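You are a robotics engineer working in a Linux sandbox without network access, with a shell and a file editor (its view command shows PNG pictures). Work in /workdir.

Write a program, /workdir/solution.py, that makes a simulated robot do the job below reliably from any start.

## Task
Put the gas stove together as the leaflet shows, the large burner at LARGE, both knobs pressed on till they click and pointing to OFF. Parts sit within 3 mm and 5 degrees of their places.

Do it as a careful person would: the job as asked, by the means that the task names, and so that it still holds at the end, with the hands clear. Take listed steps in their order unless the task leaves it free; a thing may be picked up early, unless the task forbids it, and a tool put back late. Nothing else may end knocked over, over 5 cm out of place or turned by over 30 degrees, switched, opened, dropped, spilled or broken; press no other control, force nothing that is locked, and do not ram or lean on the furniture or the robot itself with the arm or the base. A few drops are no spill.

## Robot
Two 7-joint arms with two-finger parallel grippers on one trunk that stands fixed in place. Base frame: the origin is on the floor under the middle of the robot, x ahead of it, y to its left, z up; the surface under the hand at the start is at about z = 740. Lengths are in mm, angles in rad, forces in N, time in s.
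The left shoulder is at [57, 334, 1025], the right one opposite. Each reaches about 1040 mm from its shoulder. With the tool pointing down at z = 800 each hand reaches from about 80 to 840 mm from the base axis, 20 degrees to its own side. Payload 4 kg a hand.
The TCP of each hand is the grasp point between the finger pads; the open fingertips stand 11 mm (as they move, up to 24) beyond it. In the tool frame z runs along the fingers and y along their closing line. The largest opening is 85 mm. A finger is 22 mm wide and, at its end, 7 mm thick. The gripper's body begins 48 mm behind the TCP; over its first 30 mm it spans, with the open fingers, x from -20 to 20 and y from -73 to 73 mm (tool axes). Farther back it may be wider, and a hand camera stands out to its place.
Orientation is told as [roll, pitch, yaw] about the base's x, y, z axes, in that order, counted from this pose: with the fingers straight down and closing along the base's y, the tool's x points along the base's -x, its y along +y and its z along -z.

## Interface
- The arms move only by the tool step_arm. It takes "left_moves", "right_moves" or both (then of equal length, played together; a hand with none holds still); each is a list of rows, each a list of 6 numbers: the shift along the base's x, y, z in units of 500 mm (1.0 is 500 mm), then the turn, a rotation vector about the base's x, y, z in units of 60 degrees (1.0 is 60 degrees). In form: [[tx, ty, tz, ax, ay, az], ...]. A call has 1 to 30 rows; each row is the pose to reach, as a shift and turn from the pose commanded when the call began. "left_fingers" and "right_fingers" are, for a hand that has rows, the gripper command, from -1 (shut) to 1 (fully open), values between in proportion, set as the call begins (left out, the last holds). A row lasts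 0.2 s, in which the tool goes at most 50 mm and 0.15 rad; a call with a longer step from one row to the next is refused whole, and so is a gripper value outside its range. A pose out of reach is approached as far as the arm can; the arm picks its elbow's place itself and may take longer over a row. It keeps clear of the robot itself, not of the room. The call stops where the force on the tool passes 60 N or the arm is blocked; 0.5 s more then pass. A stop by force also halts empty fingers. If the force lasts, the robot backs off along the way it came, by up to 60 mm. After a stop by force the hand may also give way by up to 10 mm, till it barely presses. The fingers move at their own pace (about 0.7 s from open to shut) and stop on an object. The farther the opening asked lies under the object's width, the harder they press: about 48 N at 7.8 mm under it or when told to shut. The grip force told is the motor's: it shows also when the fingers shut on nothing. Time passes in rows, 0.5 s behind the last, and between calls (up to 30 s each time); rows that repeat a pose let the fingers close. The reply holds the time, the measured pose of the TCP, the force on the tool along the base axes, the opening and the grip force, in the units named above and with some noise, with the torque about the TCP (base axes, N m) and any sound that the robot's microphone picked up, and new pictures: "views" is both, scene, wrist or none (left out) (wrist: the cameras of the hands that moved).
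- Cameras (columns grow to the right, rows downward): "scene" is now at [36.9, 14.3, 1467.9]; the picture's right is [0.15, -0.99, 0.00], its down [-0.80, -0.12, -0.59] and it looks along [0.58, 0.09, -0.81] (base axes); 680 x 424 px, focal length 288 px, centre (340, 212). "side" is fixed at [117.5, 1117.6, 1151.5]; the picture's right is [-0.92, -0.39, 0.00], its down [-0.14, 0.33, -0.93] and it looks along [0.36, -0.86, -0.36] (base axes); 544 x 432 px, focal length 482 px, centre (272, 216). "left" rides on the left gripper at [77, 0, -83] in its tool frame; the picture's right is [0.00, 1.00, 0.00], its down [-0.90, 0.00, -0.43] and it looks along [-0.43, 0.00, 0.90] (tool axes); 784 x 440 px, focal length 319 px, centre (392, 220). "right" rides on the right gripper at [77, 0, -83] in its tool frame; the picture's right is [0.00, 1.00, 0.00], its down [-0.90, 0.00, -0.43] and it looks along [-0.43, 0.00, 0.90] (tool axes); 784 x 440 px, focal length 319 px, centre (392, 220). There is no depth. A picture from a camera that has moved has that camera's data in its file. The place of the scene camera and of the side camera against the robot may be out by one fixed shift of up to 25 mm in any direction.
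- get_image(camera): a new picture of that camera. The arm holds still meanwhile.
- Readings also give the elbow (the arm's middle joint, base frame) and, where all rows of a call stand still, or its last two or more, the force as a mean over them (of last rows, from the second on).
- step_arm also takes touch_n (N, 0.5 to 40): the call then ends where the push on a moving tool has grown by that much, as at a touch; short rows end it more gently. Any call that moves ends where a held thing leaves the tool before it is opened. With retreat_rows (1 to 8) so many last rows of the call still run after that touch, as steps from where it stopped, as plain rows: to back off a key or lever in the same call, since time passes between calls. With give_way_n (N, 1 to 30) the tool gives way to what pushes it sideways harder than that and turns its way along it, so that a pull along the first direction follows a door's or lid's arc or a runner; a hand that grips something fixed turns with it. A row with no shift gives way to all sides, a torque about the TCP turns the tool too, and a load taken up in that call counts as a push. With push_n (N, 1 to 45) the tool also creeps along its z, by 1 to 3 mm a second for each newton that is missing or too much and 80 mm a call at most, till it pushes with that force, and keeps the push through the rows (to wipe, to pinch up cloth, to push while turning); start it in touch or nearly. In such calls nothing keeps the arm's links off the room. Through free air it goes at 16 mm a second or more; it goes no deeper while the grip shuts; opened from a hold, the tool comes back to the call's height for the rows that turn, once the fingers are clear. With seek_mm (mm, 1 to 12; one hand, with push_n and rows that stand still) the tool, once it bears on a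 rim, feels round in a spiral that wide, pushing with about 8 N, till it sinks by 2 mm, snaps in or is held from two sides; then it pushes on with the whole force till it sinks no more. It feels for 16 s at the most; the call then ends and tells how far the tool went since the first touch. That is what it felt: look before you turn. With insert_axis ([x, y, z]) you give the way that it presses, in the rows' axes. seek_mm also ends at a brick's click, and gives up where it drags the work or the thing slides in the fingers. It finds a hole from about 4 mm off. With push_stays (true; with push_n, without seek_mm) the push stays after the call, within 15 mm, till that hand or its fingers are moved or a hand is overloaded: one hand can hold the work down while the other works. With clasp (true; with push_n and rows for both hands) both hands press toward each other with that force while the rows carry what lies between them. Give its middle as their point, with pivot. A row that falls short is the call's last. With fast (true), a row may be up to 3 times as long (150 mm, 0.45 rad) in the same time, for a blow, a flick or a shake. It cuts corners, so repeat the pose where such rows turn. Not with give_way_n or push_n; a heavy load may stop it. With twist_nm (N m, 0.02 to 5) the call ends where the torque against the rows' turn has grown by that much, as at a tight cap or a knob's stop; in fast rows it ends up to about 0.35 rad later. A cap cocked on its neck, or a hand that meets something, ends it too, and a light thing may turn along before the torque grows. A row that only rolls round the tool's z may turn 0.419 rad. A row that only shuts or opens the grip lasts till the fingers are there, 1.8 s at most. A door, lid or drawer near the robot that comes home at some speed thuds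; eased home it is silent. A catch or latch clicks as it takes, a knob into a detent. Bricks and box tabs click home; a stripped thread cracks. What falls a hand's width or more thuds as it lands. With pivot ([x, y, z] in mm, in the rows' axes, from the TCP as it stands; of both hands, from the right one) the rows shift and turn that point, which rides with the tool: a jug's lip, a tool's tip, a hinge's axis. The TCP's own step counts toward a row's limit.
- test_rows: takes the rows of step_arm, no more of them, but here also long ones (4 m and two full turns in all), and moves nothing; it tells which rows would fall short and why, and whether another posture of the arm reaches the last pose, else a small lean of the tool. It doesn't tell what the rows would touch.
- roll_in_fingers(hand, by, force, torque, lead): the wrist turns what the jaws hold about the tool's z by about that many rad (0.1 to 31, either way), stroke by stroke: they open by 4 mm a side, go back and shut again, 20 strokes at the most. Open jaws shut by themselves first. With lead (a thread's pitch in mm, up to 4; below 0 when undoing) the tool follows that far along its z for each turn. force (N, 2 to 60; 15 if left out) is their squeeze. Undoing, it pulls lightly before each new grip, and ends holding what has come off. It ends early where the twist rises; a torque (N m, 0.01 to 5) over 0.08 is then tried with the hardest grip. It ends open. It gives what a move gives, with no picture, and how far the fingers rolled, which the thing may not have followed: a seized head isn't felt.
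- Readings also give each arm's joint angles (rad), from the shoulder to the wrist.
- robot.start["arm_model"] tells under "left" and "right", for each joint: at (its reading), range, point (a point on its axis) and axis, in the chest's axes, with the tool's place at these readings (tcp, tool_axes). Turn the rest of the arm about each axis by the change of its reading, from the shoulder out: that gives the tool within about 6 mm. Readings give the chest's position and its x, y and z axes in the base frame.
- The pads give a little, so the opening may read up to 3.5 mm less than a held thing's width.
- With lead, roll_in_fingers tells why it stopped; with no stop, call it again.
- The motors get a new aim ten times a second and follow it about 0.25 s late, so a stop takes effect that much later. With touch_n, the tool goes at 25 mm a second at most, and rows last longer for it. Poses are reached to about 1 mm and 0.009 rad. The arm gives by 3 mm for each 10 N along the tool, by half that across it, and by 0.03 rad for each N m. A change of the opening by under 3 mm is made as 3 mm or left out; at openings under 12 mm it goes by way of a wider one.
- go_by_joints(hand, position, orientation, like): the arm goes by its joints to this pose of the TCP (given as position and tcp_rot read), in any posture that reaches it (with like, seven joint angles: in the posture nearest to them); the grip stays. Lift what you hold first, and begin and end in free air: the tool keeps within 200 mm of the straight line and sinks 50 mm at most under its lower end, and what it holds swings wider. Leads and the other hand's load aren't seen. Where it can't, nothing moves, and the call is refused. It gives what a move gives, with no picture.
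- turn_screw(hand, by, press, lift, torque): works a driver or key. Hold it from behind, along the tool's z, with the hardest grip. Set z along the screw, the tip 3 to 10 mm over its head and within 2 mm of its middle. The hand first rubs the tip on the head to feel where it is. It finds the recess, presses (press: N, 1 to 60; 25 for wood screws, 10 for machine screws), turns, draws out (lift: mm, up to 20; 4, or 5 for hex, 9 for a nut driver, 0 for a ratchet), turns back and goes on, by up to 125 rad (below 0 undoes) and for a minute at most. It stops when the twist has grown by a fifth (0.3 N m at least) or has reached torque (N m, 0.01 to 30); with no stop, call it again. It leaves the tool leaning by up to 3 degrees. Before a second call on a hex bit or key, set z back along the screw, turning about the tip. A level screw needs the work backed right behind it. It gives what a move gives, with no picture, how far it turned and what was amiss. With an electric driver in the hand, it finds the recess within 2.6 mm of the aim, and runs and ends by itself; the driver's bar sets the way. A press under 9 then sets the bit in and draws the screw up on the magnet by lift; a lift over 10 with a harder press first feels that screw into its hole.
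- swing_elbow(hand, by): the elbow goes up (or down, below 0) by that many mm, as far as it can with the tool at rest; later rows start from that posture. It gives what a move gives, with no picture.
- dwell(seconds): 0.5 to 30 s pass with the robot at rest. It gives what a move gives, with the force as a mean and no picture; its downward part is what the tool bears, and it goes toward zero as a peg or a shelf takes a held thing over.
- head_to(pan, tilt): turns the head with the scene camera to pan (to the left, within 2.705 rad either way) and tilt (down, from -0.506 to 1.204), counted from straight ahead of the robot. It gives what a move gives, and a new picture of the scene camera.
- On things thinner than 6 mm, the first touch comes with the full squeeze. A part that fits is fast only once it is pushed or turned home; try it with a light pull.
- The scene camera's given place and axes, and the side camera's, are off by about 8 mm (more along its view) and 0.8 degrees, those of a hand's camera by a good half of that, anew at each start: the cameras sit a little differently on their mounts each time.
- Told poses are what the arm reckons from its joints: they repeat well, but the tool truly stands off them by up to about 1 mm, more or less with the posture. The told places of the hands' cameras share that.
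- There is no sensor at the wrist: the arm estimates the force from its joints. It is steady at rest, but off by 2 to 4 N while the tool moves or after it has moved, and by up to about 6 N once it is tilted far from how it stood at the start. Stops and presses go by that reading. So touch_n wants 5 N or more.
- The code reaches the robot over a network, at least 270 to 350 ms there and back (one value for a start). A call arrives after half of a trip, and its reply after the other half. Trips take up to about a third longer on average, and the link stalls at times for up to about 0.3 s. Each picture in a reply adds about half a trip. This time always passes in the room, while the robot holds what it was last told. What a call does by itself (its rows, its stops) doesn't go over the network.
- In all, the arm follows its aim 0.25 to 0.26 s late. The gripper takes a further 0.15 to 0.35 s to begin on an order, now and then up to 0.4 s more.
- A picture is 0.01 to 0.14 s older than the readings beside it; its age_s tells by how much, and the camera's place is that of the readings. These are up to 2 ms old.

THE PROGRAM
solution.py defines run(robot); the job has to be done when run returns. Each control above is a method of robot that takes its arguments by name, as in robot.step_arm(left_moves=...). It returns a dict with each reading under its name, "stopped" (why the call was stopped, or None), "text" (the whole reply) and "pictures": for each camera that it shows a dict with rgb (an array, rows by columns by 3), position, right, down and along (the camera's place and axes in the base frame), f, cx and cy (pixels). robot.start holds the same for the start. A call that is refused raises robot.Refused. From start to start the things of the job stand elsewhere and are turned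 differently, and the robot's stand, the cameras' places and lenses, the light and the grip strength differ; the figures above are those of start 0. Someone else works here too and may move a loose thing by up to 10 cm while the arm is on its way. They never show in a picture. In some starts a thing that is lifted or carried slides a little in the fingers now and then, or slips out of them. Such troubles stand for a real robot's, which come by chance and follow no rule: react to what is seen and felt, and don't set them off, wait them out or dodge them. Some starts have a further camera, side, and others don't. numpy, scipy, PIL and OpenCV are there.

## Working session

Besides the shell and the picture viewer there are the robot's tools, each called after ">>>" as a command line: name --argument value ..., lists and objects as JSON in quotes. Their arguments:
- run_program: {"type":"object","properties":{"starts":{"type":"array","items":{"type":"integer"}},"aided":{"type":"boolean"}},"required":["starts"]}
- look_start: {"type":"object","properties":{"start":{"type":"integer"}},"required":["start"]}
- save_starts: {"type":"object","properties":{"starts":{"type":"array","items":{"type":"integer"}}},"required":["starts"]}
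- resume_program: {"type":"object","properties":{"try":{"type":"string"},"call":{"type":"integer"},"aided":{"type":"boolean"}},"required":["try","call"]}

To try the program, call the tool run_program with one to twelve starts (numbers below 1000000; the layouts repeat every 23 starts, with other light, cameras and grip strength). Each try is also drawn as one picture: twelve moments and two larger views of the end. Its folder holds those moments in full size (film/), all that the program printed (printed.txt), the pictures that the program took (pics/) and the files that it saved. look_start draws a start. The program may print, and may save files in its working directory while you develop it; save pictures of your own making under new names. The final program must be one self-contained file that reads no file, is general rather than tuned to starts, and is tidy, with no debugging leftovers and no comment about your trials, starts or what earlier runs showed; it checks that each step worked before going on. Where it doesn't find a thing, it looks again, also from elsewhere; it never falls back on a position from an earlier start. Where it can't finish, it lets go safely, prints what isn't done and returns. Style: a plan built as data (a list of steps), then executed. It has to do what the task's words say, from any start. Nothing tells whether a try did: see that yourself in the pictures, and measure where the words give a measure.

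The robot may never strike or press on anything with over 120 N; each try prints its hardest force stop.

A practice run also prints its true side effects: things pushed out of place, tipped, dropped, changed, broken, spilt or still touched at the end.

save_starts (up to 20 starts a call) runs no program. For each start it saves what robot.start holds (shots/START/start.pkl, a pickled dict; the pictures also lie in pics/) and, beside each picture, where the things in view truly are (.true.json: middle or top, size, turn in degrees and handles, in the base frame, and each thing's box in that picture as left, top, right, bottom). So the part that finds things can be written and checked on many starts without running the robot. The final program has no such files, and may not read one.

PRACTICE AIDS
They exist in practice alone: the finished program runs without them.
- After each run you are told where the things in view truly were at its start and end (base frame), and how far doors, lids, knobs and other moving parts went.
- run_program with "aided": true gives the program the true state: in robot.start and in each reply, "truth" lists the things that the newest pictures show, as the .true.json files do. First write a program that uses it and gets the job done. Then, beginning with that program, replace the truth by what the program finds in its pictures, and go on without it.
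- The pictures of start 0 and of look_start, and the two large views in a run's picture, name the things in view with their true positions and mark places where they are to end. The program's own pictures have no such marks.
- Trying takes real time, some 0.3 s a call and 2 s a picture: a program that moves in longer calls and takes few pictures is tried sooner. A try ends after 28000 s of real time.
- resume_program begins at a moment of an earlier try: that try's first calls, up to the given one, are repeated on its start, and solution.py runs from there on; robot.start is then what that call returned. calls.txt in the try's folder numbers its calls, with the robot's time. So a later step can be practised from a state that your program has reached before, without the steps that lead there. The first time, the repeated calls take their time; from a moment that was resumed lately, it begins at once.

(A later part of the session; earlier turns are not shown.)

```bash
cd /workdir; ls runs/019_start9 runs/019_start2; ls runs/019_start9/pics 2>/dev/null | wc -l; ls shots | wc -l; ls /tmp/*.py 2>/dev/null; for s in 9 2; do echo == $s; grep -n "STAGED\|could not\|examine\|truth\|draw\|put down\|TROUBLE\|lower and\|transfer.*support\|===== the pan" runs/019_start$s/log.txt | cut -c1-175 | uniq -f2 | head -48; done
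```

```text
runs/019_start2:
calls.txt
cases.pkl
film.png
log.pkl
log.txt
printed.txt
solution.py

runs/019_start9:
calls.txt
cases.pkl
film.png
log.pkl
log.txt
printed.txt
solution.py
0
23
/tmp/a.py
/tmp/b.py
/tmp/c.py
/tmp/e.py
/tmp/e1.py
/tmp/e2.py
/tmp/inj.py
/tmp/o.py
/tmp/t.py
/tmp/v.py
== 9
98:[112 264s] could not stage the centre burner at LARGE
110:[127 299s] could not stage the centre burner at SMALL
148:[185 437s] STAGED large burner lid [358.03 293.45 740.1 ]
152:[195 461s]    truth [(361.0, 245.0, 745.0, 0)]
156:[203 484s] examine large burner lid [366.03 253.45 739.64] [361.25 244.46 743.77] tilt 0.84 0.81
157:[203 484s]    truth [(361.0, 245.0, 745.0, 0)]
177:[232 561s] STAGED small burner lid [ 313.48 -361.04  740.1 ]
181:[243 592s]    truth [(313.0, -313.0, 745.0, 0)]
185:[251 615s] examine small burner lid [ 313.48 -325.04  739.94] [ 313.35 -313.6   744.39] tilt 1.00 0.83
186:[251 615s]    truth [(313.0, -313.0, 745.0, 0)]
197:[267 656s] ===== the pan support at LARGE
199:[270 662s] transfer left pan support cost 0.9 [574.02 306.72 811.  ] [-0.   -0.27  0.65] -> None
204:[281 692s] STAGED pan support [421.76 400.04 828.99]
207:[285 703s]    truth [(404.0, 435.0, 830.0, 90)]
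211:[292 722s] examine pan support [407.37 465.41 739.64] [400.88 439.49 829.84] tilt 94.32 0.04
215:[298 765s] examine pan support [531.37 573.41 739.64] [563.93 621.22 814.46] tilt 147.12 -0.29
219:[305 813s] examine pan support [243.37 453.41 739.64] [160.95 408.5  824.35] tilt 83.74 -0.01
222:[309 848s]    truth [(321.0, 435.0, 812.0, 107)]
226:[316 867s] examine pan support [331.55 445.24 739.64] [321.26 435.19 810.64] tilt 107.74 0.73
228:[319 904s] transfer right pan support cost 34.2 [271.71 364.24 833.94] [ 0.    0.4  -0.99] -> None
233:[327 920s] put down [ 238.62 -428.18  814.28] [ 0.09  1.25 -1.97] lean 1.05
236:[333 943s] ===== the pan support at LARGE
239:[338 958s]    truth [(273.0, -534.0, 773.0, 0), (539.0, -486.0, 773.0, 0)]
243:[345 980s] examine pan support [ 305.25 -531.62  739.94] [ 273.18 -533.98  772.15] tilt 0.15 0.89
244:[345 980s]    truth [(273.0, -534.0, 773.0, 0)]
253:[354 980s] transfer right pan support cost 0.4 [ 303.45 -578.7   812.2 ] [ 0.    0.   -4.12] -> None
258:[362 1032s] put down [ 352.75 -602.92  811.73] [ 0.    0.   -4.19] lean 0.00
261:[366 1044s] ===== the pan support at LARGE
262:[367 1044s] transfer right pan support cost 0.2 [ 372.01 -528.62  812.2 ] [ 0.    0.   -2.62] -> [ 0.    0.   -2.42]
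271:[381 1082s] ===== the pan support at SMALL
272:[382 1082s] transfer right pan support cost 0.9 [ 582.23 -443.62  811.25] [ 0.   -0.27 -2.35] -> None
277:[392 1109s] STAGED pan support [ 368.18 -486.91  828.99]
280:[396 1121s]    truth [(341.0, -511.0, 830.0, 90)]
284:[404 1145s] examine pan support [ 339.54 -540.42  739.94] [ 340.47 -511.55  829.29] tilt 90.15 0.60
286:[407 1178s] ===== the pan support at SMALL
289:[411 1187s]    truth [(249.0, -558.0, 812.0, 107)]
293:[419 1210s] examine pan support [ 288.47 -559.55  739.94] [ 248.67 -558.7   811.46] tilt 107.33 0.85
294:[420 1210s] transfer right pan support cost 36.9 [ 297.54 -630.09  834.74] [ 0.   -0.4  -2.93] -> None
297:[423 1246s] TROUBLE the pan support is not where it was seen
298:[423 1246s] ===== the pan support at SMALL
301:[427 1255s]    truth [(259.0, -546.0, 812.0, 107)]
306:[434 1277s] examine pan support [ 284.67 -542.7   739.94] [ 257.91 -549.26  812.73] tilt 113.21 0.14
317:[454 1356s]    truth [(475.0, 89.0, 843.0, 0)]
326:[472 1404s] examine pan support [348.91 -82.77 809.94] [ 372.08 -101.87  948.43] tilt 45.37 -0.19
332:[483 1464s]    truth [(475.0, 89.0, 843.0, 0)]
340:[496 1497s] examine pan support [ 513.21 -147.32  809.64] [ 557.53 -113.71  937.59] tilt 140.49 -0.50
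344:[502 1541s]    truth [(475.0, 89.0, 843.0, 0)]
351:[513 1572s] examine pan support [504.15 116.17 809.64] [459.14 144.48 962.39] tilt 52.42 -0.09
== 2
99:[113 247s] could not stage the centre burner at LARGE
111:[128 279s] could not stage the centre burner at SMALL
151:[188 416s] STAGED large burner lid [377.13 421.7  740.2 ]
155:[198 439s]    truth [(379.0, 372.0, 745.0, 0)]
159:[206 461s] examine large burner lid [385.13 381.7  739.64] [379.48 372.54 744.36] tilt 0.53 0.83
160:[206 461s]    truth [(379.0, 372.0, 745.0, 0)]
178:[233 526s] STAGED small burner lid [ 394.71 -234.06  740.2 ]
182:[243 550s]    truth [(399.0, -186.0, 745.0, 0)]
186:[251 574s] examine small burner lid [ 402.71 -194.06  740.04] [ 398.73 -186.41  744.96] tilt 1.34 0.82
187:[251 574s]    truth [(399.0, -186.0, 745.0, 0)]
196:[265 605s] put down [ 374.63 -455.07  761.48] [ 0.    1.05 -1.67] lean 0.05
201:[274 630s]    truth [(376.0, -446.0, 745.0, 0)]
205:[282 653s] examine small burner lid [ 375.95 -445.7   740.04] [ 376.25 -445.83  745.15] tilt 0.83 0.89
206:[282 653s]    truth [(376.0, -446.0, 745.0, 0)]
217:[296 685s] ===== the pan support at LARGE
219:[299 702s] transfer left pan support cost 1.0 [575.72 425.9  811.01] [-0.   -0.27  2.39] -> None
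224:[309 728s] STAGED pan support [437.13 539.22 829.09]
227:[313 738s]    truth [(410.0, 567.0, 830.0, 90)]
231:[319 753s] examine pan support [405.39 601.72 739.64] [409.32 567.22 829.21] tilt 90.01 0.81
233:[323 794s] transfer right pan support cost 1.0 [ 507.53 -239.23  812.28] [-0.   -0.   -0.78] -> [0.   0.   0.81]
242:[337 828s] ===== the pan support at SMALL
243:[337 828s] could not stage the pan support at SMALL
255:[340 843s] draw [0.53 0.43 1.74] [-0.4  0.2  2.8] [-0.26 -0.97  0.  ]
256:[341 845s] drawn [ -3.17 -14.67   2.14] [0.4 0.8 1.4]
257:[342 846s] ===== the pan support at SMALL
260:[346 854s]    truth [(331.0, 537.0, 812.0, 107)]
264:[352 868s] examine pan support [333.32 551.22 739.64] [331.17 537.4  811.47] tilt 107.24 0.79
292:[383 924s] put down [555.37 513.79 764.3 ] [ 0.   -0.3   3.71] lean 0.00
294:[388 936s] transfer left pan support cost 36.7 [405.2  582.18 834.7 ] [-0.  -0.4  2.5] -> None
299:[396 952s] put down [318.63 479.33 815.29] [ 0.07 -1.23  5.13] lean 1.05
302:[401 970s] ===== the pan support at SMALL
305:[407 987s]    truth [(329.0, 471.0, 966.0, 101), (420.0, 408.0, 967.0, 102), (513.0, 229.0, 843.0, 0)]
309:[414 1006s] examine pan support [325.95 460.3  739.64] [281.61 457.91 828.49] tilt 131.79 -0.11
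313:[420 1047s] examine pan support [437.95 320.3  809.64] [464.28 320.28 938.76] tilt 97.23 -0.06
317:[427 1096s] examine pan support [417.95 660.3  739.64] [400.32 614.88 829.94] tilt 102.82 -0.20
320:[432 1136s]    truth [(312.0, 418.0, 967.0, 101), (400.0, 356.0, 967.0, 101), (513.0, 229.0, 843.0, 0)]
324:[438 1150s] examine pan support [314.88 414.97 739.64] [277.31 382.12 830.09] tilt 125.05 -0.08
328:[446 1196s] examine pan support [418.88 278.97 809.64] [424.84 241.8  945.05] tilt 103.63 0.04
332:[452 1240s] examine pan support [398.88 606.97 739.64] [373.26 576.2  829.89] tilt 74.61 -0.11
335:[457 1279s]    truth [(323.0, 600.0, 967.0, 101), (453.0, 625.0, 967.0, 101)]
339:[463 1294s] examine pan support [320.99 578.89 739.64] [320.58 572.95 830.16] tilt 91.59 -0.16
343:[470 1340s] examine pan support [444.99 686.89 739.64] [459.37 734.   828.1 ] tilt 65.73 -0.17
347:[478 1386s] examine pan support [552.99 562.89 739.64] [539.99 535.12 836.65] tilt 96.85 -0.16
350:[482 1421s]    truth [(513.0, 229.0, 843.0, 0), (516.0, 422.0, 967.0, 103), (602.0, 357.0, 968.0, 99)]
354:[488 1438s] examine pan support [470.81 432.33 739.64] [516.14 393.74 860.2 ] tilt 83.69 -0.18
358:[497 1495s] examine pan support [598.81 236.33 809.64] [553.57 204.51 930.83] tilt 106.17 -0.07
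362:[504 1542s] examine pan support [598.81 616.33 739.64] [591.79 610.98 833.56] tilt 114.65 -0.28
365:[509 1587s]    truth [(501.0, 634.0, 968.0, 102), (600.0, 582.0, 967.0, 103)]
```

View /workdir/runs/019_start2/film.png

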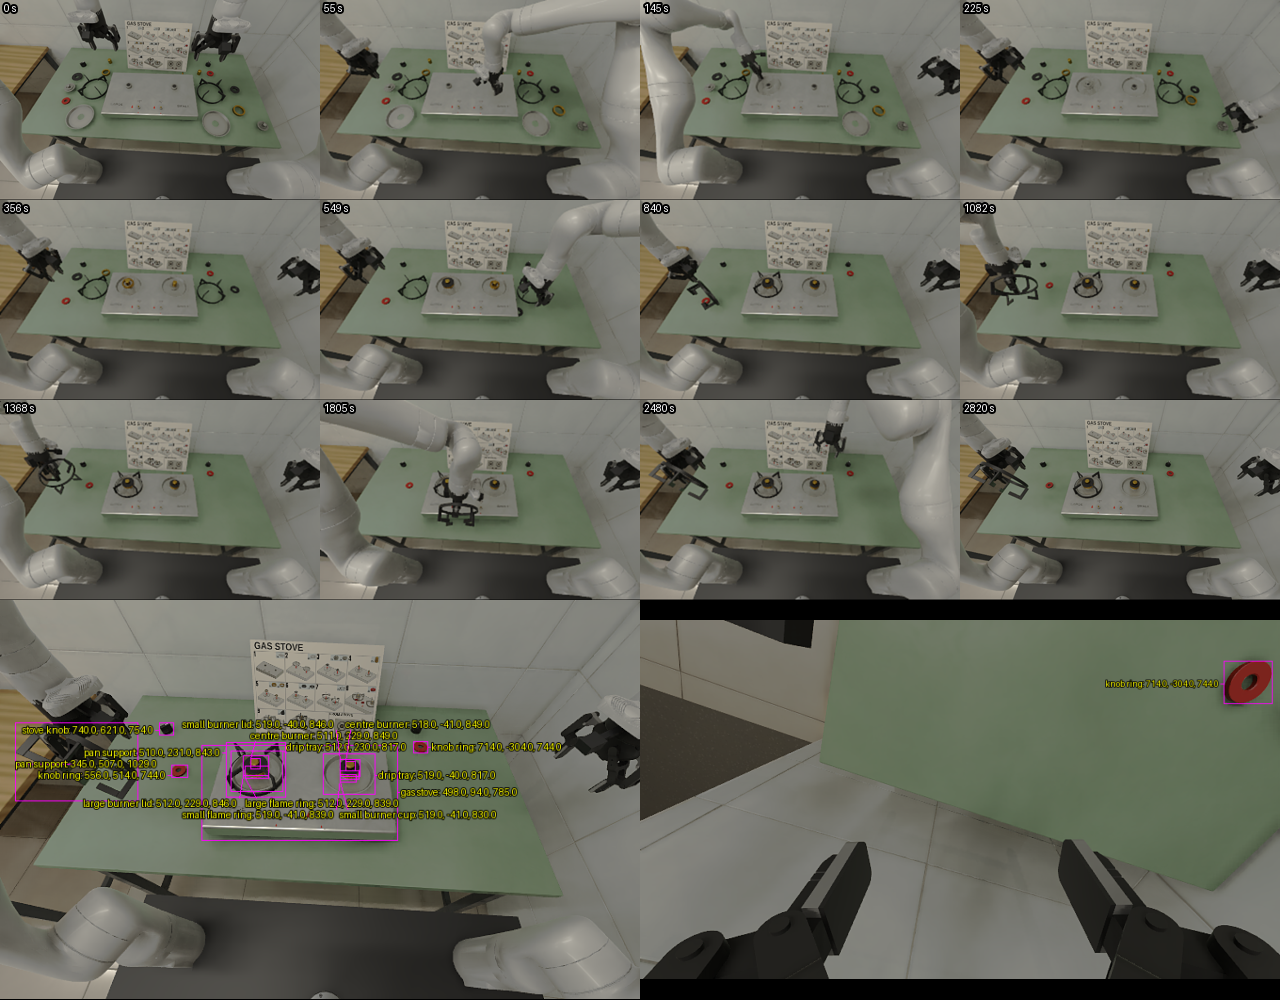

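```bash
cd /workdir; sed -n '294,304p' runs/019_start2/log.txt | cut -c1-200; echo; sed -n '228,238p;293,312p' runs/019_start9/log.txt | cut -c1-200
```

```text
[388 936s] transfer left pan support cost 36.7 [405.2  582.18 834.7 ] [-0.  -0.4  2.5] -> None
[388 936s] travel left [([424., 568., 890.])] [-0.  -0.4  2.5]
[390 943s] before grasp [-0.72  0.37 -0.1 ] -0.14 0.84
[393 949s] grip 1.10 [-0.35  0.5  -0.58] [ 0.3 -0.7  1.5]
[395 952s] held level [-0.49  0.76 -1.58] 0.57 free [-0.97 -1.27 -3.05] [-2.42  0.47  0.27] 0.93
[396 952s] put down [318.63 479.33 815.29] [ 0.07 -1.23  5.13] lean 1.05
[399 965s]    > step_arm stopped in row 10 (left hand): touch
[399 965s] down [-0.33 -0.03  1.91] [-0.5  0.  -0.2] 6.40
[401 970s] ===== the pan support at SMALL
[401 970s] travel left [([379., 437., 957.])] [0.   0.05 1.05]
[405 982s] travel left [([453., 457., 957.])] [0.   0.05 2.62]

[319 904s] transfer right pan support cost 34.2 [271.71 364.24 833.94] [ 0.    0.4  -0.99] -> None
[319 904s] travel right [([284., 345., 889.])] [ 0.    0.4  -0.99]
[321 910s] before grasp [-0.27 -0.12  0.19] 0.32 0.70
[324 918s] grip 1.10 [ 0.23 -0.57 -0.87] [ 0.3 -1.1 -0.6]
[326 920s] held level [ 0.47 -0.08 -1.58] 0.55 free [ 0.7  -0.69 -6.  ] [-2.77 -1.16 -0.21] 0.60
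[327 920s] put down [ 238.62 -428.18  814.28] [ 0.09  1.25 -1.97] lean 1.05
[331 938s]    > step_arm stopped in row 10 (right hand): touch
[331 938s] down [-0.32  0.28  4.62] [ 1.8  0.2 -2.2] 6.40
[333 943s] ===== the pan support at LARGE
[333 943s] travel right [([ 181., -535.,  958.]), ([ 435., -535.,  958.]), ([ 372., -463.,  958.])] [ 0.    0.05 -3.67]
[336 953s] travel right [([ 352., -388.,  958.])] [ 0.    0.05 -2.09]
[419 1210s] examine pan support [ 288.47 -559.55  739.94] [ 248.67 -558.7   811.46] tilt 107.33 0.85
[420 1210s] transfer right pan support cost 36.9 [ 297.54 -630.09  834.74] [ 0.   -0.4  -2.93] -> None
[420 1210s] travel right [([ 320., -625.,  890.])] [ 0.   -0.4  -2.93]
[423 1246s] before grasp [-0.21  0.1   0.7 ] 0.97 0.18
[423 1246s] TROUBLE the pan support is not where it was seen
[423 1246s] ===== the pan support at SMALL
[423 1246s] travel right [([ 296., -586.,  958.])] [ 0.    0.05 -3.67]
[425 1250s] travel right [([ 276., -512.,  958.])] [ 0.    0.05 -2.09]
[427 1255s]    truth [(259.0, -546.0, 812.0, 107)]
[427 1255s] travel right [([ 331., -622.,  930.])] [ 0.   -0.2  -4.19]
[429 1262s] travel right [([ 331., -463.,  930.])] [ 0.   -0.2  -2.09]
[431 1267s] travel right [([ 169., -609.,  902.])] [ 0.   -0.45 -5.76]
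[433 1276s]    > step_arm heard: thud
[434 1277s] examine pan support [ 284.67 -542.7   739.94] [ 257.91 -549.26  812.73] tilt 113.21 0.14
[434 1277s] travel right [([ 355., -623.,  958.])] [ 0.    0.05 -3.67]
[436 1307s] travel right [([ 307., -542.,  958.])] [ 0.    0.05 -1.57]
[438 1312s] travel right [([ 370., -404.,  958.])] [ 0.    0.05 -3.67]
[440 1318s] travel right [([ 350., -330.,  958.])] [ 0.    0.05 -2.09]
[442 1323s] travel right [([ 554., -637.,  958.])] [ 0.    0.05 -3.67]
[444 1328s] travel right [([ 507., -555.,  958.])] [ 0.    0.05 -1.57]
```

```bash
cd /workdir && cat build.sh && wc -l src/*.py && ls backup && cat src/60_job.py
```

```text
#!/bin/bash
cd /workdir
if [ "$1" = final ]; then cat src/*.py | grep -v '#DEV$' > solution.py; else cat src/*.py dev/spy.py $1 > solution.py; fi
python3 -c "import ast;ast.parse(open('solution.py').read())" && wc -l solution.py
   324 src/10_geometry.py
   348 src/20_vision.py
   178 src/25_posture.py
   159 src/30_stove.py
   155 src/40_hand.py
   264 src/50_plan.py
   113 src/54_scene.py
   286 src/57_scout.py
   543 src/60_job.py
  2370 total
src_012
src_014
src_016
src_017
src_018


# ---------------------------------------------------------------------------------------------
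# The job
# ---------------------------------------------------------------------------------------------

STAND_OFF = 60.0        # from a grasp back to where the hand looks at the part
HOVER = 9.0             # of a carried part over what it has to pass
ATTEMPTS = 12           # at each step
AS_CALIBRATED = (1.0, 1.0, 0.05, 0.001, 0.001, 0.001)      # how far a fit may shift and turn a thing
LOOSELY = (2, 2, 2, 0.06, 0.06, 0.1)
SLIDES = [np.zeros(3)] + [length * heading(yaw) for length in (8, 16, 28) for yaw in YAWS[::3]]


@dataclass
class Transfer:
    """How a hand takes a part, and where its tool seats it (None if the part is only to be put down again)."""
    hand: Hand
    grasp: Grasp
    pick: Pose
    place: Pose | None
    cost: float


class Job(Scout):
    def __init__(self, robot):
        super().__init__(robot)
        self.attempts = Counter()
        self.failed_picks = []  # tool poses at which the fingers did not get hold
        self.pressed = {}       # step: whether its part was heard to click
        self.in_doubt = False   # whether something on the stove may have been disturbed

    def is_done(self, step):
        return step in self.fitted and (not step.press or step in self.pressed)

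    # ----- choosing a grasp

    def aiming_pose(self, hand, step, seated, held, opening, obstacles):
        """From where the hand's camera sees both the part in the fingers and its place."""
        hover = seated.shifted(UP * (step.over - step.seat + HOVER))
        if step.shape in (TRAY, SUPPORT):
            return hover
        target = self.seat(hand, step).p + UP * (step.over - step.seat - 10)
        for rise in (12, 35, 55, 75):
            eye, ray = hover.out(CAMERA_AT) + UP * rise, hover.R @ vec(-0.12, 0, 1)
            pose = hover.shifted(UP * rise + target - (eye + ray * (target[2] - eye[2]) / ray[2]))
            if obstacles.clearance(pose, opening, held) > 14:
                break
        return pose

    def place_options(self, hand, step, grasp, obstacles):
        """Tool poses that seat a part held in that grasp, with their costs."""
        options, held = [], Thing(step.shape, grasp.tool.inverse())
        for seat in look_alikes(step.shape, self.seat(hand, step)):
            tool = seat @ grasp.tool
            if hand.strain(tool) < np.inf:
                aiming = self.aiming_pose(hand, step, tool, held, grasp.opening, obstacles)
                cost = obstacles.cost(hand, [tool, aiming, backed_off(tool, STAND_OFF)], grasp.opening)
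                rise = aiming.p[2] - tool.p[2] - step.over + step.seat - HOVER
                over_the_edge = STOVE_BODY.low[0] + 20 - hand.stove.into((aiming @ held.pose).p)[0]
                options.append((cost + rise / 40 + max(0.0, over_the_edge) / 10, tool))
        return [option for option in options if option[0] < np.inf]

    def round_part(self, hand, part, step):
        """The obstacles at a loose part; one that lies almost in its seat is taken as it would be set."""
        in_seat = norm((part.pose.p - self.seat(hand, step).p)[:2]) < 6
        return self.obstacles(hand, part, step if in_seat else None)

    def pick_cost(self, hand, obstacles, tool, grasp):
        cost = obstacles.cost(hand, [tool, backed_off(tool, 25), backed_off(tool, STAND_OFF), tool.shifted(UP * 20)],
                              grasp.opening)
        if cost == np.inf or obstacles.headroom(tool.out(corners_of(finger_blocks(grasp.width)))) < 0:
            return np.inf
        cost += 10 * sum(norm(tool.p - pick.p) < 20 and norm(tool.R - pick.R) < 0.6 for pick in self.failed_picks)
        return (cost + grasp.cost + 0.1 * abs(hand.angles(tool)[2] - hand.angles(hand.aim)[2])
                + max(0.0, -hand.side * tool.p[1]) / 100)

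    def hands_near(self, part):
        return [hand for hand in self.hands if norm((part.pose.p - hand.shoulder)[:2]) < 920]

    def direct_transfers(self, part, step):
        """Ways to take the part straight to its seat."""
        found = []
        for hand in self.hands_near(part) if part.pose.tilt < 0.5 else []:
            round_part, round_seat = self.round_part(hand, part, step), self.obstacles(hand, part, step)
            for grasp in sorted(seating_grasps(step.shape), key=lambda g: g.cost):
                if len(found) > 20 and grasp.cost > min(t.cost for t in found) + 1.5:
                    break
                picks = [pose @ grasp.tool for pose in look_alikes(step.shape, part.pose)]
                picks = [(self.pick_cost(hand, round_part, pick, grasp), pick) for pick in picks]
                picks = [pick for pick in picks if pick[0] < np.inf]
                places = self.place_options(hand, step, grasp, round_seat) if picks else []
                for pick_cost, pick in picks if places else []:
                    yaw = hand.angles(pick)[2]
                    cost, place = min(((cost + 0.2 * abs(hand.angles(tool)[2] - yaw), tool) for cost, tool in places),
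                                      key=lambda option: option[0])
                    found.append(Transfer(hand, grasp, pick, place, pick_cost + cost))
        return found

    def moving_transfers(self, part, step):
        """Ways to pick the part up only to put it down in a better place or posture."""
        found = []
        for hand in self.hands_near(part):
            obstacles = self.round_part(hand, part, step)
            for grasp in moving_grasps(part, self.ground(hand, part.middle)[2]):
                pick = part.pose @ grasp.tool
                found.append(Transfer(hand, grasp, pick, None, self.pick_cost(hand, obstacles, pick, grasp)))
        return [transfer for transfer in found if transfer.cost < np.inf]

    def way_out(self, part, step, hand, grasp, pick):
        """Poses from the pick on that take the part free of what it lay in, by or under."""
        close, way = self.round_part(hand, part, step), []
        if close.scrapes(part, SLIDES[0]):
            slides = [slide for slide in SLIDES[1:] if close.clearance(pick.shifted(slide), grasp.width) > 0.5]
            slide = min(SLIDES[:1] + slides, key=partial(close.scrapes, part))
            if close.scrapes(part, slide) > 1 and any(
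                    thing.shape is SUPPORT and thing is not part and norm(thing.middle - part.middle) < 100
                    for thing in self.loose + self.on_stove(hand)):
                raise Trouble(f'the {part.shape.name} lies under a pan support')
            pick = pick.shifted(slide + UP)
            way.append(pick)
        obstacles, held = self.obstacles(hand, part), Thing(part.shape, grasp.tool.inverse())
        rise = next((rise for rise in (20, 35, 50, 70, 90)
                     if obstacles.clearance(pick.shifted(UP * rise), grasp.width, held) > 5), 50)
        if any(close.clearance(pick.shifted(UP * z), grasp.width) < 0 for z in range(10, rise, 10)):
            raise Trouble(f'the fingers would catch on the way up with the {part.shape.name}')
        return [*way, pick.shifted(UP * rise)]

    def is_feasible(self, part, step, transfer):
        """Whether there are clear ways for the transfer, and the robot says that it can go them."""
        hand, grasp, pick = transfer.hand, transfer.grasp, transfer.pick
        self.use(hand)
        try:
            goals = self.obstacles(hand).route(hand, hand.aim, backed_off(pick, STAND_OFF), grasp.opening)
            goals += [pick, *self.way_out(part, step, hand, grasp, pick)]
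            if transfer.place is not None:
                obstacles, held = self.obstacles(hand, part), Thing(step.shape, grasp.tool.inverse())
                aiming = self.aiming_pose(hand, step, transfer.place, held, grasp.width, obstacles)
                goals += [*obstacles.route(hand, goals[-1], aiming, grasp.width, held), transfer.place]
        except Trouble:
            log('  no route')  #DEV
            return False
        return hand.can_reach(goals)

    def best_transfer(self, kind, part, step):
        transfers = sorted(kind(part, step), key=lambda transfer: transfer.cost)
        return next((t for t in transfers[:6] + transfers[6::4][:14] if self.is_feasible(part, step, t)), None)

    def choose(self, step, parts):
        """Which of the parts to take for this step, and how; None if there is no way."""
        in_turn = all(map(self.is_done, PLAN[:PLAN.index(step)]))
        for group in ([part for part in parts if part.score == EXAMINED], parts if in_turn else []):
            for kind in (self.direct_transfers, self.moving_transfers) if in_turn else (self.moving_transfers,):
                for part in group:
                    transfer = self.best_transfer(kind, part, step)
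                    if transfer is not None:
                        return part, transfer
        return None

    def make_room(self, part, step):
        """Takes the nearest other part away from one that the fingers can't get at; tells whether it did."""
        stove = self.hand_for(part.middle).stove
        others = [(thing, step) for thing in self.loose if thing is not part]
        others += [(Thing(other.shape, stove @ self.fitted[other].pose, EXAMINED), other)
                   for other in self.uppermost() if other.shape not in (TRAY, KNOB)]
        gaps = [cdist(part.cloud(), thing.cloud()).min() for thing, _ in others]
        for gap, (thing, its_step) in sorted(zip(gaps, others), key=lambda pair: pair[0]):
            if gap > 40:
                break
            if its_step is not step:
                del self.fitted[its_step]
                self.loose.append(thing)
            transfer = self.best_transfer(self.moving_transfers, thing, its_step)
            if transfer is not None:
                print(f'Moving the {thing.shape.name} to get at the {part.shape.name}.')
                self.take(thing, its_step, transfer)
                self.put_down(transfer.hand)
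                return True
            if its_step is not step:
                self.loose.remove(thing)
                self.fitted[its_step] = Thing(thing.shape, stove.inverse() @ thing.pose)
        return False

    def draw_out(self, part):
        """Sets the shut fingertips on a part that they can't get round, and draws it toward where there is room."""
        hand, cloud = self.hand_for(part.middle), part.cloud(2.0)
        others, top = self.obstacles(hand, part).points, cloud[cloud[:, 2] > cloud[:, 2].max() - 1.5]
        away = max(map(heading, YAWS), key=lambda way: cdist([part.middle + 25 * way], others).min())
        pose = self.shut_over(hand, top[cdist([part.middle + 0.8 * part.shape.radius * away], top).argmin()] + 4 * away)
        self.miss(part, fallen=True)
        print(f'Drawing the {part.shape.name} out.')
        if hand.feel(pose.shifted(-6 * UP), 6.0, step=3.0):
            log('draw', hand.tool.p - pose.p, hand.force, away)  #DEV
            hand.move(hand.aim.shifted(16 * away), step=3.0)
            log('drawn', hand.tool.p - pose.p, hand.force)  #DEV
        hand.move(hand.aim.shifted(30 * UP), step=10.0)

    # ----- taking a part

    def take(self, part, step, transfer):
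        """Looks at the part from close by, grips it and lifts it."""
        hand, grasp, planned = transfer.hand, transfer.grasp, part.pose
        log('transfer', transfer.hand.name, part.shape.name, 'cost %.1f' % transfer.cost, transfer.pick.p, transfer.hand.angles(transfer.pick), '->', transfer.place and transfer.hand.angles(transfer.place))  #DEV
        self.travel(hand, backed_off(transfer.pick, STAND_OFF), opening=max(grasp.opening, 30.0))
        view, spin = hand.look(), 0.1 if part.shape.period else 0.001
        if planned.tilt < 0.01:
            seen = refine(view, part, (3, 3, 0.4, 0.001, 0.001, spin))
        else:
            seen = fit_edges([view], part, (0.7, 0.7, 0.2, 0.01, 0.01, 0.01))
        log('before grasp', seen.pose.p - part.pose.p, np.degrees(wrap(seen.pose.yaw - part.pose.yaw)), seen.score, pic=(view, seen))  #DEV
        self.take_in(hand, view, planned.p, 170)
        if seen.score < GOOD_FIT or norm(rotvec_of(seen.pose.R @ planned.R.T)) > 0.25 or part not in self.loose:
            if part.pose is planned:
                self.miss(part)
            raise Trouble(f'the {part.shape.name} is not where it was seen')
        part.pose, pick = seen.pose, seen.pose @ planned.inverse() @ transfer.pick
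        if self.round_part(hand, part, step).clearance(pick, grasp.opening) < -0.5:
            raise Trouble(f'something now lies close by the {part.shape.name}')
        way_out = self.way_out(part, step, hand, grasp, pick)
        hand.move(backed_off(pick, min(part.shape.height + 6, 35)), step=20.0, opening=grasp.opening)
        if not hand.feel(pick, 10.0) or norm(hand.tool.p - pick.p) < 2.5:
            hand.grip(max(grasp.width - 11, 0.0))
            log('grip', hand.opening - grasp.width, hand.tool.p - pick.p, hand.force)  #DEV
            if max(1.0, grasp.width - 3.6) < hand.opening < grasp.width + 3.0:
                self.loose.remove(part)
                hand.held, hand.grasp, hand.clicked = Thing(part.shape, grasp.tool.inverse()), grasp, False
                hand.move(*way_out, step=10.0)
                return
            hand.grip(grasp.release)
        self.failed_picks.append(pick)
        self.miss(part, fallen=True)
        hand.move(backed_off(hand.aim, STAND_OFF), step=20.0)
        raise Trouble(f'the fingers did not get hold of the {part.shape.name}')

    def see_held(self, hand, view):
        """Measures how the part lies in the fingers now."""
        shape, tool = hand.held.shape, view.tool
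        expected = Thing(shape, tool @ hand.held.pose)
        large, spin = shape in (TRAY, SUPPORT), 0.15 if shape is KNOB else 0.005
        pivot = tool.out(UP * (fingertip(hand.opening) - 6))

        def fit(swings, sags, reach, spread, frame=tool.R):
            shifts = np.stack(np.meshgrid(*(np.arange(-r, r + 0.1, 0.7) for r in reach)), -1).reshape(-1, 3) @ tool.R.T
            guesses = [expected.turned(turn(tool.R @ vec(sag, swing, 0)), pivot)
                       for swing in swings for sag in (sags if large else [0])]
            guesses = sorted(((*best_shift(view, thing, shifts), thing) for thing in guesses), key=lambda g: -g[1])
            return max((fit_edges([view], thing.shifted(shift), spread, frame=frame) for shift, _, thing in guesses[:6]),
< truncated lines 268-276 >
....R @ expected.pose.R.T) @ tool.R), '%.2f' % free.score, pic=(view, best))  #DEV
        if best.score < 0.6:
            wide = fit(np.arange(-8, 9) * 0.09, (-0.07, 0, 0.07), (9.8, 0.7, 9.8), loose)
            log('held wide', tool.into(wide.pose.p) - hand.held.pose.p, np.degrees(rotvec_of(wide.pose.R @ expected.pose.R.T) @ tool.R), '%.2f' % wide.score, pic=(view, wide))  #DEV
            best = wide if wide.score > best.score + (0.08 if wide.score > 0.6 else 0.2) else best
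        best = along_mark([view], best)
        if best.score > 0.3:
            hand.held = Thing(shape, tool.inverse() @ best.pose)
        return best

    def let_go(self, hand, retreat=STAND_OFF):
        hand.held = None
        hand.grip(hand.grasp.release)
        hand.move(backed_off(hand.aim, retreat), step=15.0)

    def put_down(self, hand):
        """Puts the held part on a free place of the table, as upright as the hand can."""
        view = hand.look()
        if hand.held.shape is KNOB:     # the mark of a toppled knob may not have shown till now
            hand.held = max(hand.held, Thing(KNOB, hand.held.pose.spun(np.pi)),
                            key=lambda held: fit_edges([view], Thing(KNOB, view.tool @ held.pose), LOOSELY).score)
        self.see_held(hand, view)
        obstacles, held, options = self.obstacles(hand), hand.held, []
        rests = resting_poses(held, (hand.opening, hand.grasp.release))
        retreat = max(STAND_OFF, 1.4 * held.shape.radius)
        for rank, spot in enumerate(self.free_spots(hand, held.shape)):
            for rest, lean in rests:
                for yaw in YAWS:
                    tool = flat_pose(spot, yaw) @ rest
                    poses = [tool, tool.shifted(UP * 25), backed_off(tool, retreat)]
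                    cost = obstacles.cost(hand, poses, hand.grasp.release) + 25 * lean + 0.3 * rank
                    options.append((cost + 0.3 * abs(hand.angles(tool)[2] - hand.angles(hand.aim)[2]), tool))
        options = sorted((option for option in options if option[0] < np.inf), key=lambda option: option[0])
        for _, tool in options[:8] + options[8::5][:16]:
            try:
                goals = obstacles.route(hand, hand.aim, tool.shifted(UP * 25), hand.opening, held)
            except Trouble:
                continue
            if hand.can_reach([*goals, tool]):
                break
        else:
            self.lower_and_let_go(hand)
            return
        log('put down', tool.p, hand.angles(tool), 'lean', (tool @ held.pose).tilt)  #DEV
        hand.move(*goals, step=CARRY)
        hand.feel(tool.shifted(-3 * UP), 8.0, step=3.0)
        log('down', hand.tool.p - tool.p, hand.force, hand.opening)  #DEV
        part = Thing(held.shape, tool @ held.pose, EXAMINED)
        if abs(part.pose.R[2, 2]) > 0.9995:
            self.loose.append(part)
        else:
            self.miss(part)
        self.let_go(hand, retreat)

    def lower_and_let_go(self, hand):
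        """Puts the held part down on whatever is under it."""
        log('lower and let go')  #DEV
        hand.feel(hand.aim.at_height(TABLE_Z), 8.0)
        self.miss(Thing(hand.held.shape, hand.tool @ hand.held.pose), fallen=True)
        self.let_go(hand)

    # ----- setting it in

    def see_seat(self, hand, step, view, held):
        """Where the part has to go, from what it fits round; as calibrated, where that does not show well."""
        seat, stack, found = self.seat(hand, step), self.stack(hand, step), []
        for guide in (thing for thing in stack if thing.shape in step.guides):
            others = [thing for thing in stack if thing is not guide] + [held]
            seen = refine(view, guide, AS_CALIBRATED, others, search=1.5)
            if guide.shape is SPINDLE:
                seen = fit_edges([view], seen, AS_CALIBRATED, others, reaches=(4.0, 4.0))
            log('guide', guide.shape.name, seen.pose.p - guide.pose.p, seen.pose.p - seat.p, '%.2f' % seen.score, pic=(view, seen, others))  #DEV
            found.append(seen if seen.score > GOOD_FIT else Thing(guide.shape, guide.pose, seen.score))
        if max(thing.score for thing in found) < 0.25 and self.attempts[step] % 3 == 1:
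            self.in_doubt = True
            raise Trouble(f'the place for {step} does not look as it should')
        return Pose(vec(*np.mean([thing.pose.p[:2] for thing in found], axis=0), seat.p[2]), seat.R)

    def line_up(self, hand, step):
        """Looks at the held part and its place; gives the tool pose that seats it."""
        view = hand.look()
        held = self.see_held(hand, view)
        if held.score < 0.3:
            raise Trouble(f'the {step.shape.name} does not lie in the fingers as it should')
        seat, R = self.see_seat(hand, step, view, held), turn_between(held.pose.R[:, 2], UP) @ held.pose.R
        spin = wrap(seat.yaw - Pose(seat.p, R).yaw, step.shape.period) if step.shape.period else 0.0
        place = Pose(seat.p, R).spun(spin) @ hand.held.pose.inverse()
        obstacles = self.obstacles(hand, seating=step)
        if (hand.strain(place, slack=1.0) == np.inf or obstacles.clearance(place, hand.grasp.release) < 0
                or obstacles.headroom(place.out(corners_of(finger_blocks(hand.opening)))) < -1.5):
            raise Trouble(f'the {step.shape.name} has slid too far in the fingers')
        return place

    def aim(self, hand, step, place, pace):
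        self.travel(hand, self.aiming_pose(hand, step, place, hand.held, hand.opening, self.obstacles(hand)), step=pace)

    def set_in(self, hand, step, place):
        """Carries the held part to its seat and lowers it till it rests there."""
        slack = 7.0 if step.press else 2.2
        for attempt in range(4):
            for look in range(3):
                self.aim(hand, step, place, CARRY if attempt == look == 0 else 15.0)
                place = self.line_up(hand, step)
                if norm(rotvec_of(place.R @ hand.tool.R.T)) < 0.04:
                    break
            place = inject_offset(step, place)  #DEV
            hover = place.shifted(UP * (step.over - step.seat + HOVER))
            hand.move(hover.at_height(max(hover.p[2], hand.aim.p[2])), hover, step=15.0)
            hand.feel(place.shifted(-2.0 * UP), 9.0, step=3.0)
            log('down', hand.tool.p - place.p, hand.force, hand.opening)  #DEV
            if (hand.tool.p - place.p)[2] > slack and attempt >= 1:
                hand.play([hand.aim] * 3, push_n=9.0, seek_mm=4.0, insert_axis=[0.0, 0.0, -1.0])
                log('sought', hand.tool.p - place.p, hand.force, hand.opening)  #DEV
            if (hand.tool.p - place.p)[2] < slack:
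                return
            hand.move(hand.aim.at_height(hover.p[2]), step=10.0)
        self.in_doubt = True
        raise Trouble(f'{step} does not go into its seat')

    def sits_right(self, hand, step, views):
        """Whether the views show the step's part in its seat; it counts as fitted if so."""
        seat, others = self.seat(hand, step), self.stack(hand, step)
        level = fit_edges(views, refine(views[0], Thing(step.shape, seat), ON_A_SURFACE, others, search=2.5),
                          ON_A_SURFACE, others)
        free = fit_edges(views, level, LOOSELY, others)
        cocked = free.score > level.score + 0.08 and free.cloud(2.0)[:, 2].min() > seat.p[2] - 0.7
        seen = along_mark(views, free if cocked else level)
        twist = abs(wrap(seen.pose.yaw - seat.yaw, step.shape.period)) if step.shape.period else 0.0
        log('check', len(views), level.pose.p - seat.p, '%.2f' % level.score, 'free', free.pose.p - seat.p, np.degrees(free.pose.tilt), '%.2f' % free.score, 'twist', np.degrees(twist), pic=(views, seen, others))  #DEV
        if (seen.score < 0.5 or norm(seen.pose.p - seat.p) > 2.8 or seen.pose.tilt > 0.07
                or twist > (0.08 if step in self.pressed else 0.055)):
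            return False
        self.fitted[step] = Thing(step.shape, hand.stove.inverse() @ level.pose)
        return True

    def confirm(self, hand, step, views=()):
        """Makes sure that the step's part sits right, from all round if need be; it counts as missing if not."""
        if views and self.sits_right(hand, step, views):
            return True
        part = Thing(step.shape, self.seat(hand, step))
        self.fitted[step] = Thing(step.shape, hand.stove.inverse() @ part.pose)
        views = self.views_round(hand, part.middle, 160 + 1.2 * step.shape.radius, 3)
        if views and self.sits_right(hand, step, views):
            return True
        del self.fitted[step]
        self.pressed.pop(step, None)
        self.miss(part, fallen=True)
        return False

    def press_home(self, step):
        """Presses on the part with the shut fingertips till it clicks."""
        hand = self.hand_for(self.seat(self.hands[0], step).p)
        pose = self.shut_over(hand, self.seat(hand, step).p + UP * step.shape.height)
        hand.move(pose.shifted(UP * 7), step=10.0)
        hand.clicked = False
        for force in (25.0, 40.0):
            if not hand.clicked:
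                hand.feel(pose.shifted(-30 * UP), force, step=1.5)
                log('pressed', force, hand.tool.p - pose.p, hand.force, hand.clicked)  #DEV
                hand.move(pose.shifted(UP * 4), step=10.0)
        if not hand.clicked:
            hand.play([hand.aim] * 25, push_n=45.0)
            log('pressed', 45.0, hand.tool.p - pose.p, hand.force, hand.clicked)  #DEV
        self.pressed[step] = hand.clicked
        hand.move(pose.shifted(UP * 20), step=10.0)
        self.travel(hand, pose.shifted(UP * 50), opening=50.0)
        if not self.confirm(hand, step, [hand.look()]):
            raise Trouble(f'{step} does not sit right after the press')

    def fit(self, step):
        """Takes a part for the step and seats it; or only shifts it, if it can't be seated as it lies."""
        parts = self.find(step)
        while (choice := self.choose(step, parts)) is None:
            if parts[0].score != EXAMINED:
                self.miss(parts[0], fallen=True)
                raise Trouble(f'no hand can take the {step.shape.name} where it was seen')
            if not self.make_room(parts[0], step):
                self.draw_out(parts[0])
                return
            self.count(step)
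        part, transfer = choice
        hand = transfer.hand
        self.take(part, step, transfer)
        if transfer.place is None:
            self.put_down(hand)
            return
        self.set_in(hand, step, transfer.place)
        self.let_go(hand)
        if hand.clicked and step.press:
            self.pressed[step] = True
        if not self.confirm(hand, step, [hand.look()]):
            raise Trouble(f'{step} does not sit right')

    # ----- keeping things in order

    def review(self):
        """Looks whether the stove and the uppermost parts on it are still as they should be."""
        self.follow_stove()
        uppermost = self.uppermost()
        for label, fixture in dict.fromkeys((step.label, step.fixture) for step in uppermost):
            steps = [step for step in uppermost if (step.label, step.fixture) == (label, fixture)]
            hand = self.hand_for(self.seat(self.hands[0], steps[0]).p)
            distance = 170 + max(step.shape.radius for step in steps)
            views = self.views_round(hand, self.seat(hand, steps[0]).p + UP * 10, distance, 2, slant=0.4)
            for step in steps:
                if not self.confirm(hand, step, views):
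                    print(f'Found {step} out of its place.')
        self.in_doubt = False

    def tidy_up(self, step):
        """Deals with what the last trouble has left: a part that fell or is still held, doubts about the stove."""
        for hand in self.hands:
            if hand.dropped is not None:
                part, hand.dropped = hand.dropped, None
                self.miss(part, fallen=True)
                hand.grip(hand.grasp.release)
                hand.move(backed_off(hand.aim, STAND_OFF), step=15.0)
                if norm((part.pose.p - self.seat(hand, step).p)[:2]) < 25 and not self.confirm(hand, step):
                    self.last_seen[part.shape] = part.middle
            if hand.held is not None:
                self.put_down(hand)
        if self.in_doubt:
            self.review()

    def carry_out(self):
        """Works through the plan; a step that goes wrong is tried again."""
        reviewed, step = False, PLAN[0]
        while not reviewed or not all(map(self.is_done, PLAN)):
            try:
                self.tidy_up(step)
                step = next((step for step in PLAN if not self.is_done(step)), PLAN[-1])
                log('=====', step)  #DEV
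                reviewed = False
                if step not in self.fitted:
                    self.count(step)
                    self.fit(step)
                elif not self.is_done(step):
                    self.press_home(step)
                else:
                    self.review()
                    reviewed = True
            except (Trouble, self.robot.Refused) as trouble:
                print(f'At {step}: {trouble}.')
                log('TROUBLE', trouble)  #DEV
                self.count('troubles', 8 * ATTEMPTS)

    def count(self, what, most=ATTEMPTS):
        self.attempts[what] += 1
        if self.attempts[what] > most:
            raise Unfinished(f'too many attempts: {what}')

    def get_ready(self):
        for _ in range(3):
            try:
                return self.prepare()
            except (Trouble, self.robot.Refused) as trouble:
                print(f'Getting ready: {trouble}.')
                for hand in self.hands:
                    hand.move(hand.aim.at_height(max(hand.aim.p[2], 980)), step=20.0)
        raise Unfinished('the work place could not be made out')

    def leave(self):
        """Puts down whatever is still held and takes the hands away."""
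        for hand in self.hands:
            for action in (self.put_down, self.lower_and_let_go, self.rest):
                try:
                    if self.stove is not None and (hand.held is not None or action == self.rest):
                        action(hand)
                except (Trouble, self.robot.Refused) as trouble:
                    print(f'Leaving: {trouble}.')


def run(robot):
    robot = Spy(robot)  #DEV
    job = Job(robot)
    try:
        job.get_ready()
        dev_hook(job)  #DEV
        job.carry_out()
    except (Unfinished, Trouble, robot.Refused) as reason:
        print(f'Stopped: {reason}.')
    except Exception:  #DEV
        import traceback; traceback.print_exc(); log(traceback.format_exc())  #DEV
    job.leave()
    dump()  #DEV
    left_over = [str(step) for step in PLAN if not job.is_done(step)]
    left_over += [f'{step} (pressed, but no click was heard)' for step, clicked in job.pressed.items() if not clicked]
    print(f'Not done: {", ".join(left_over)}.' if left_over else 'The stove is put together.')
```

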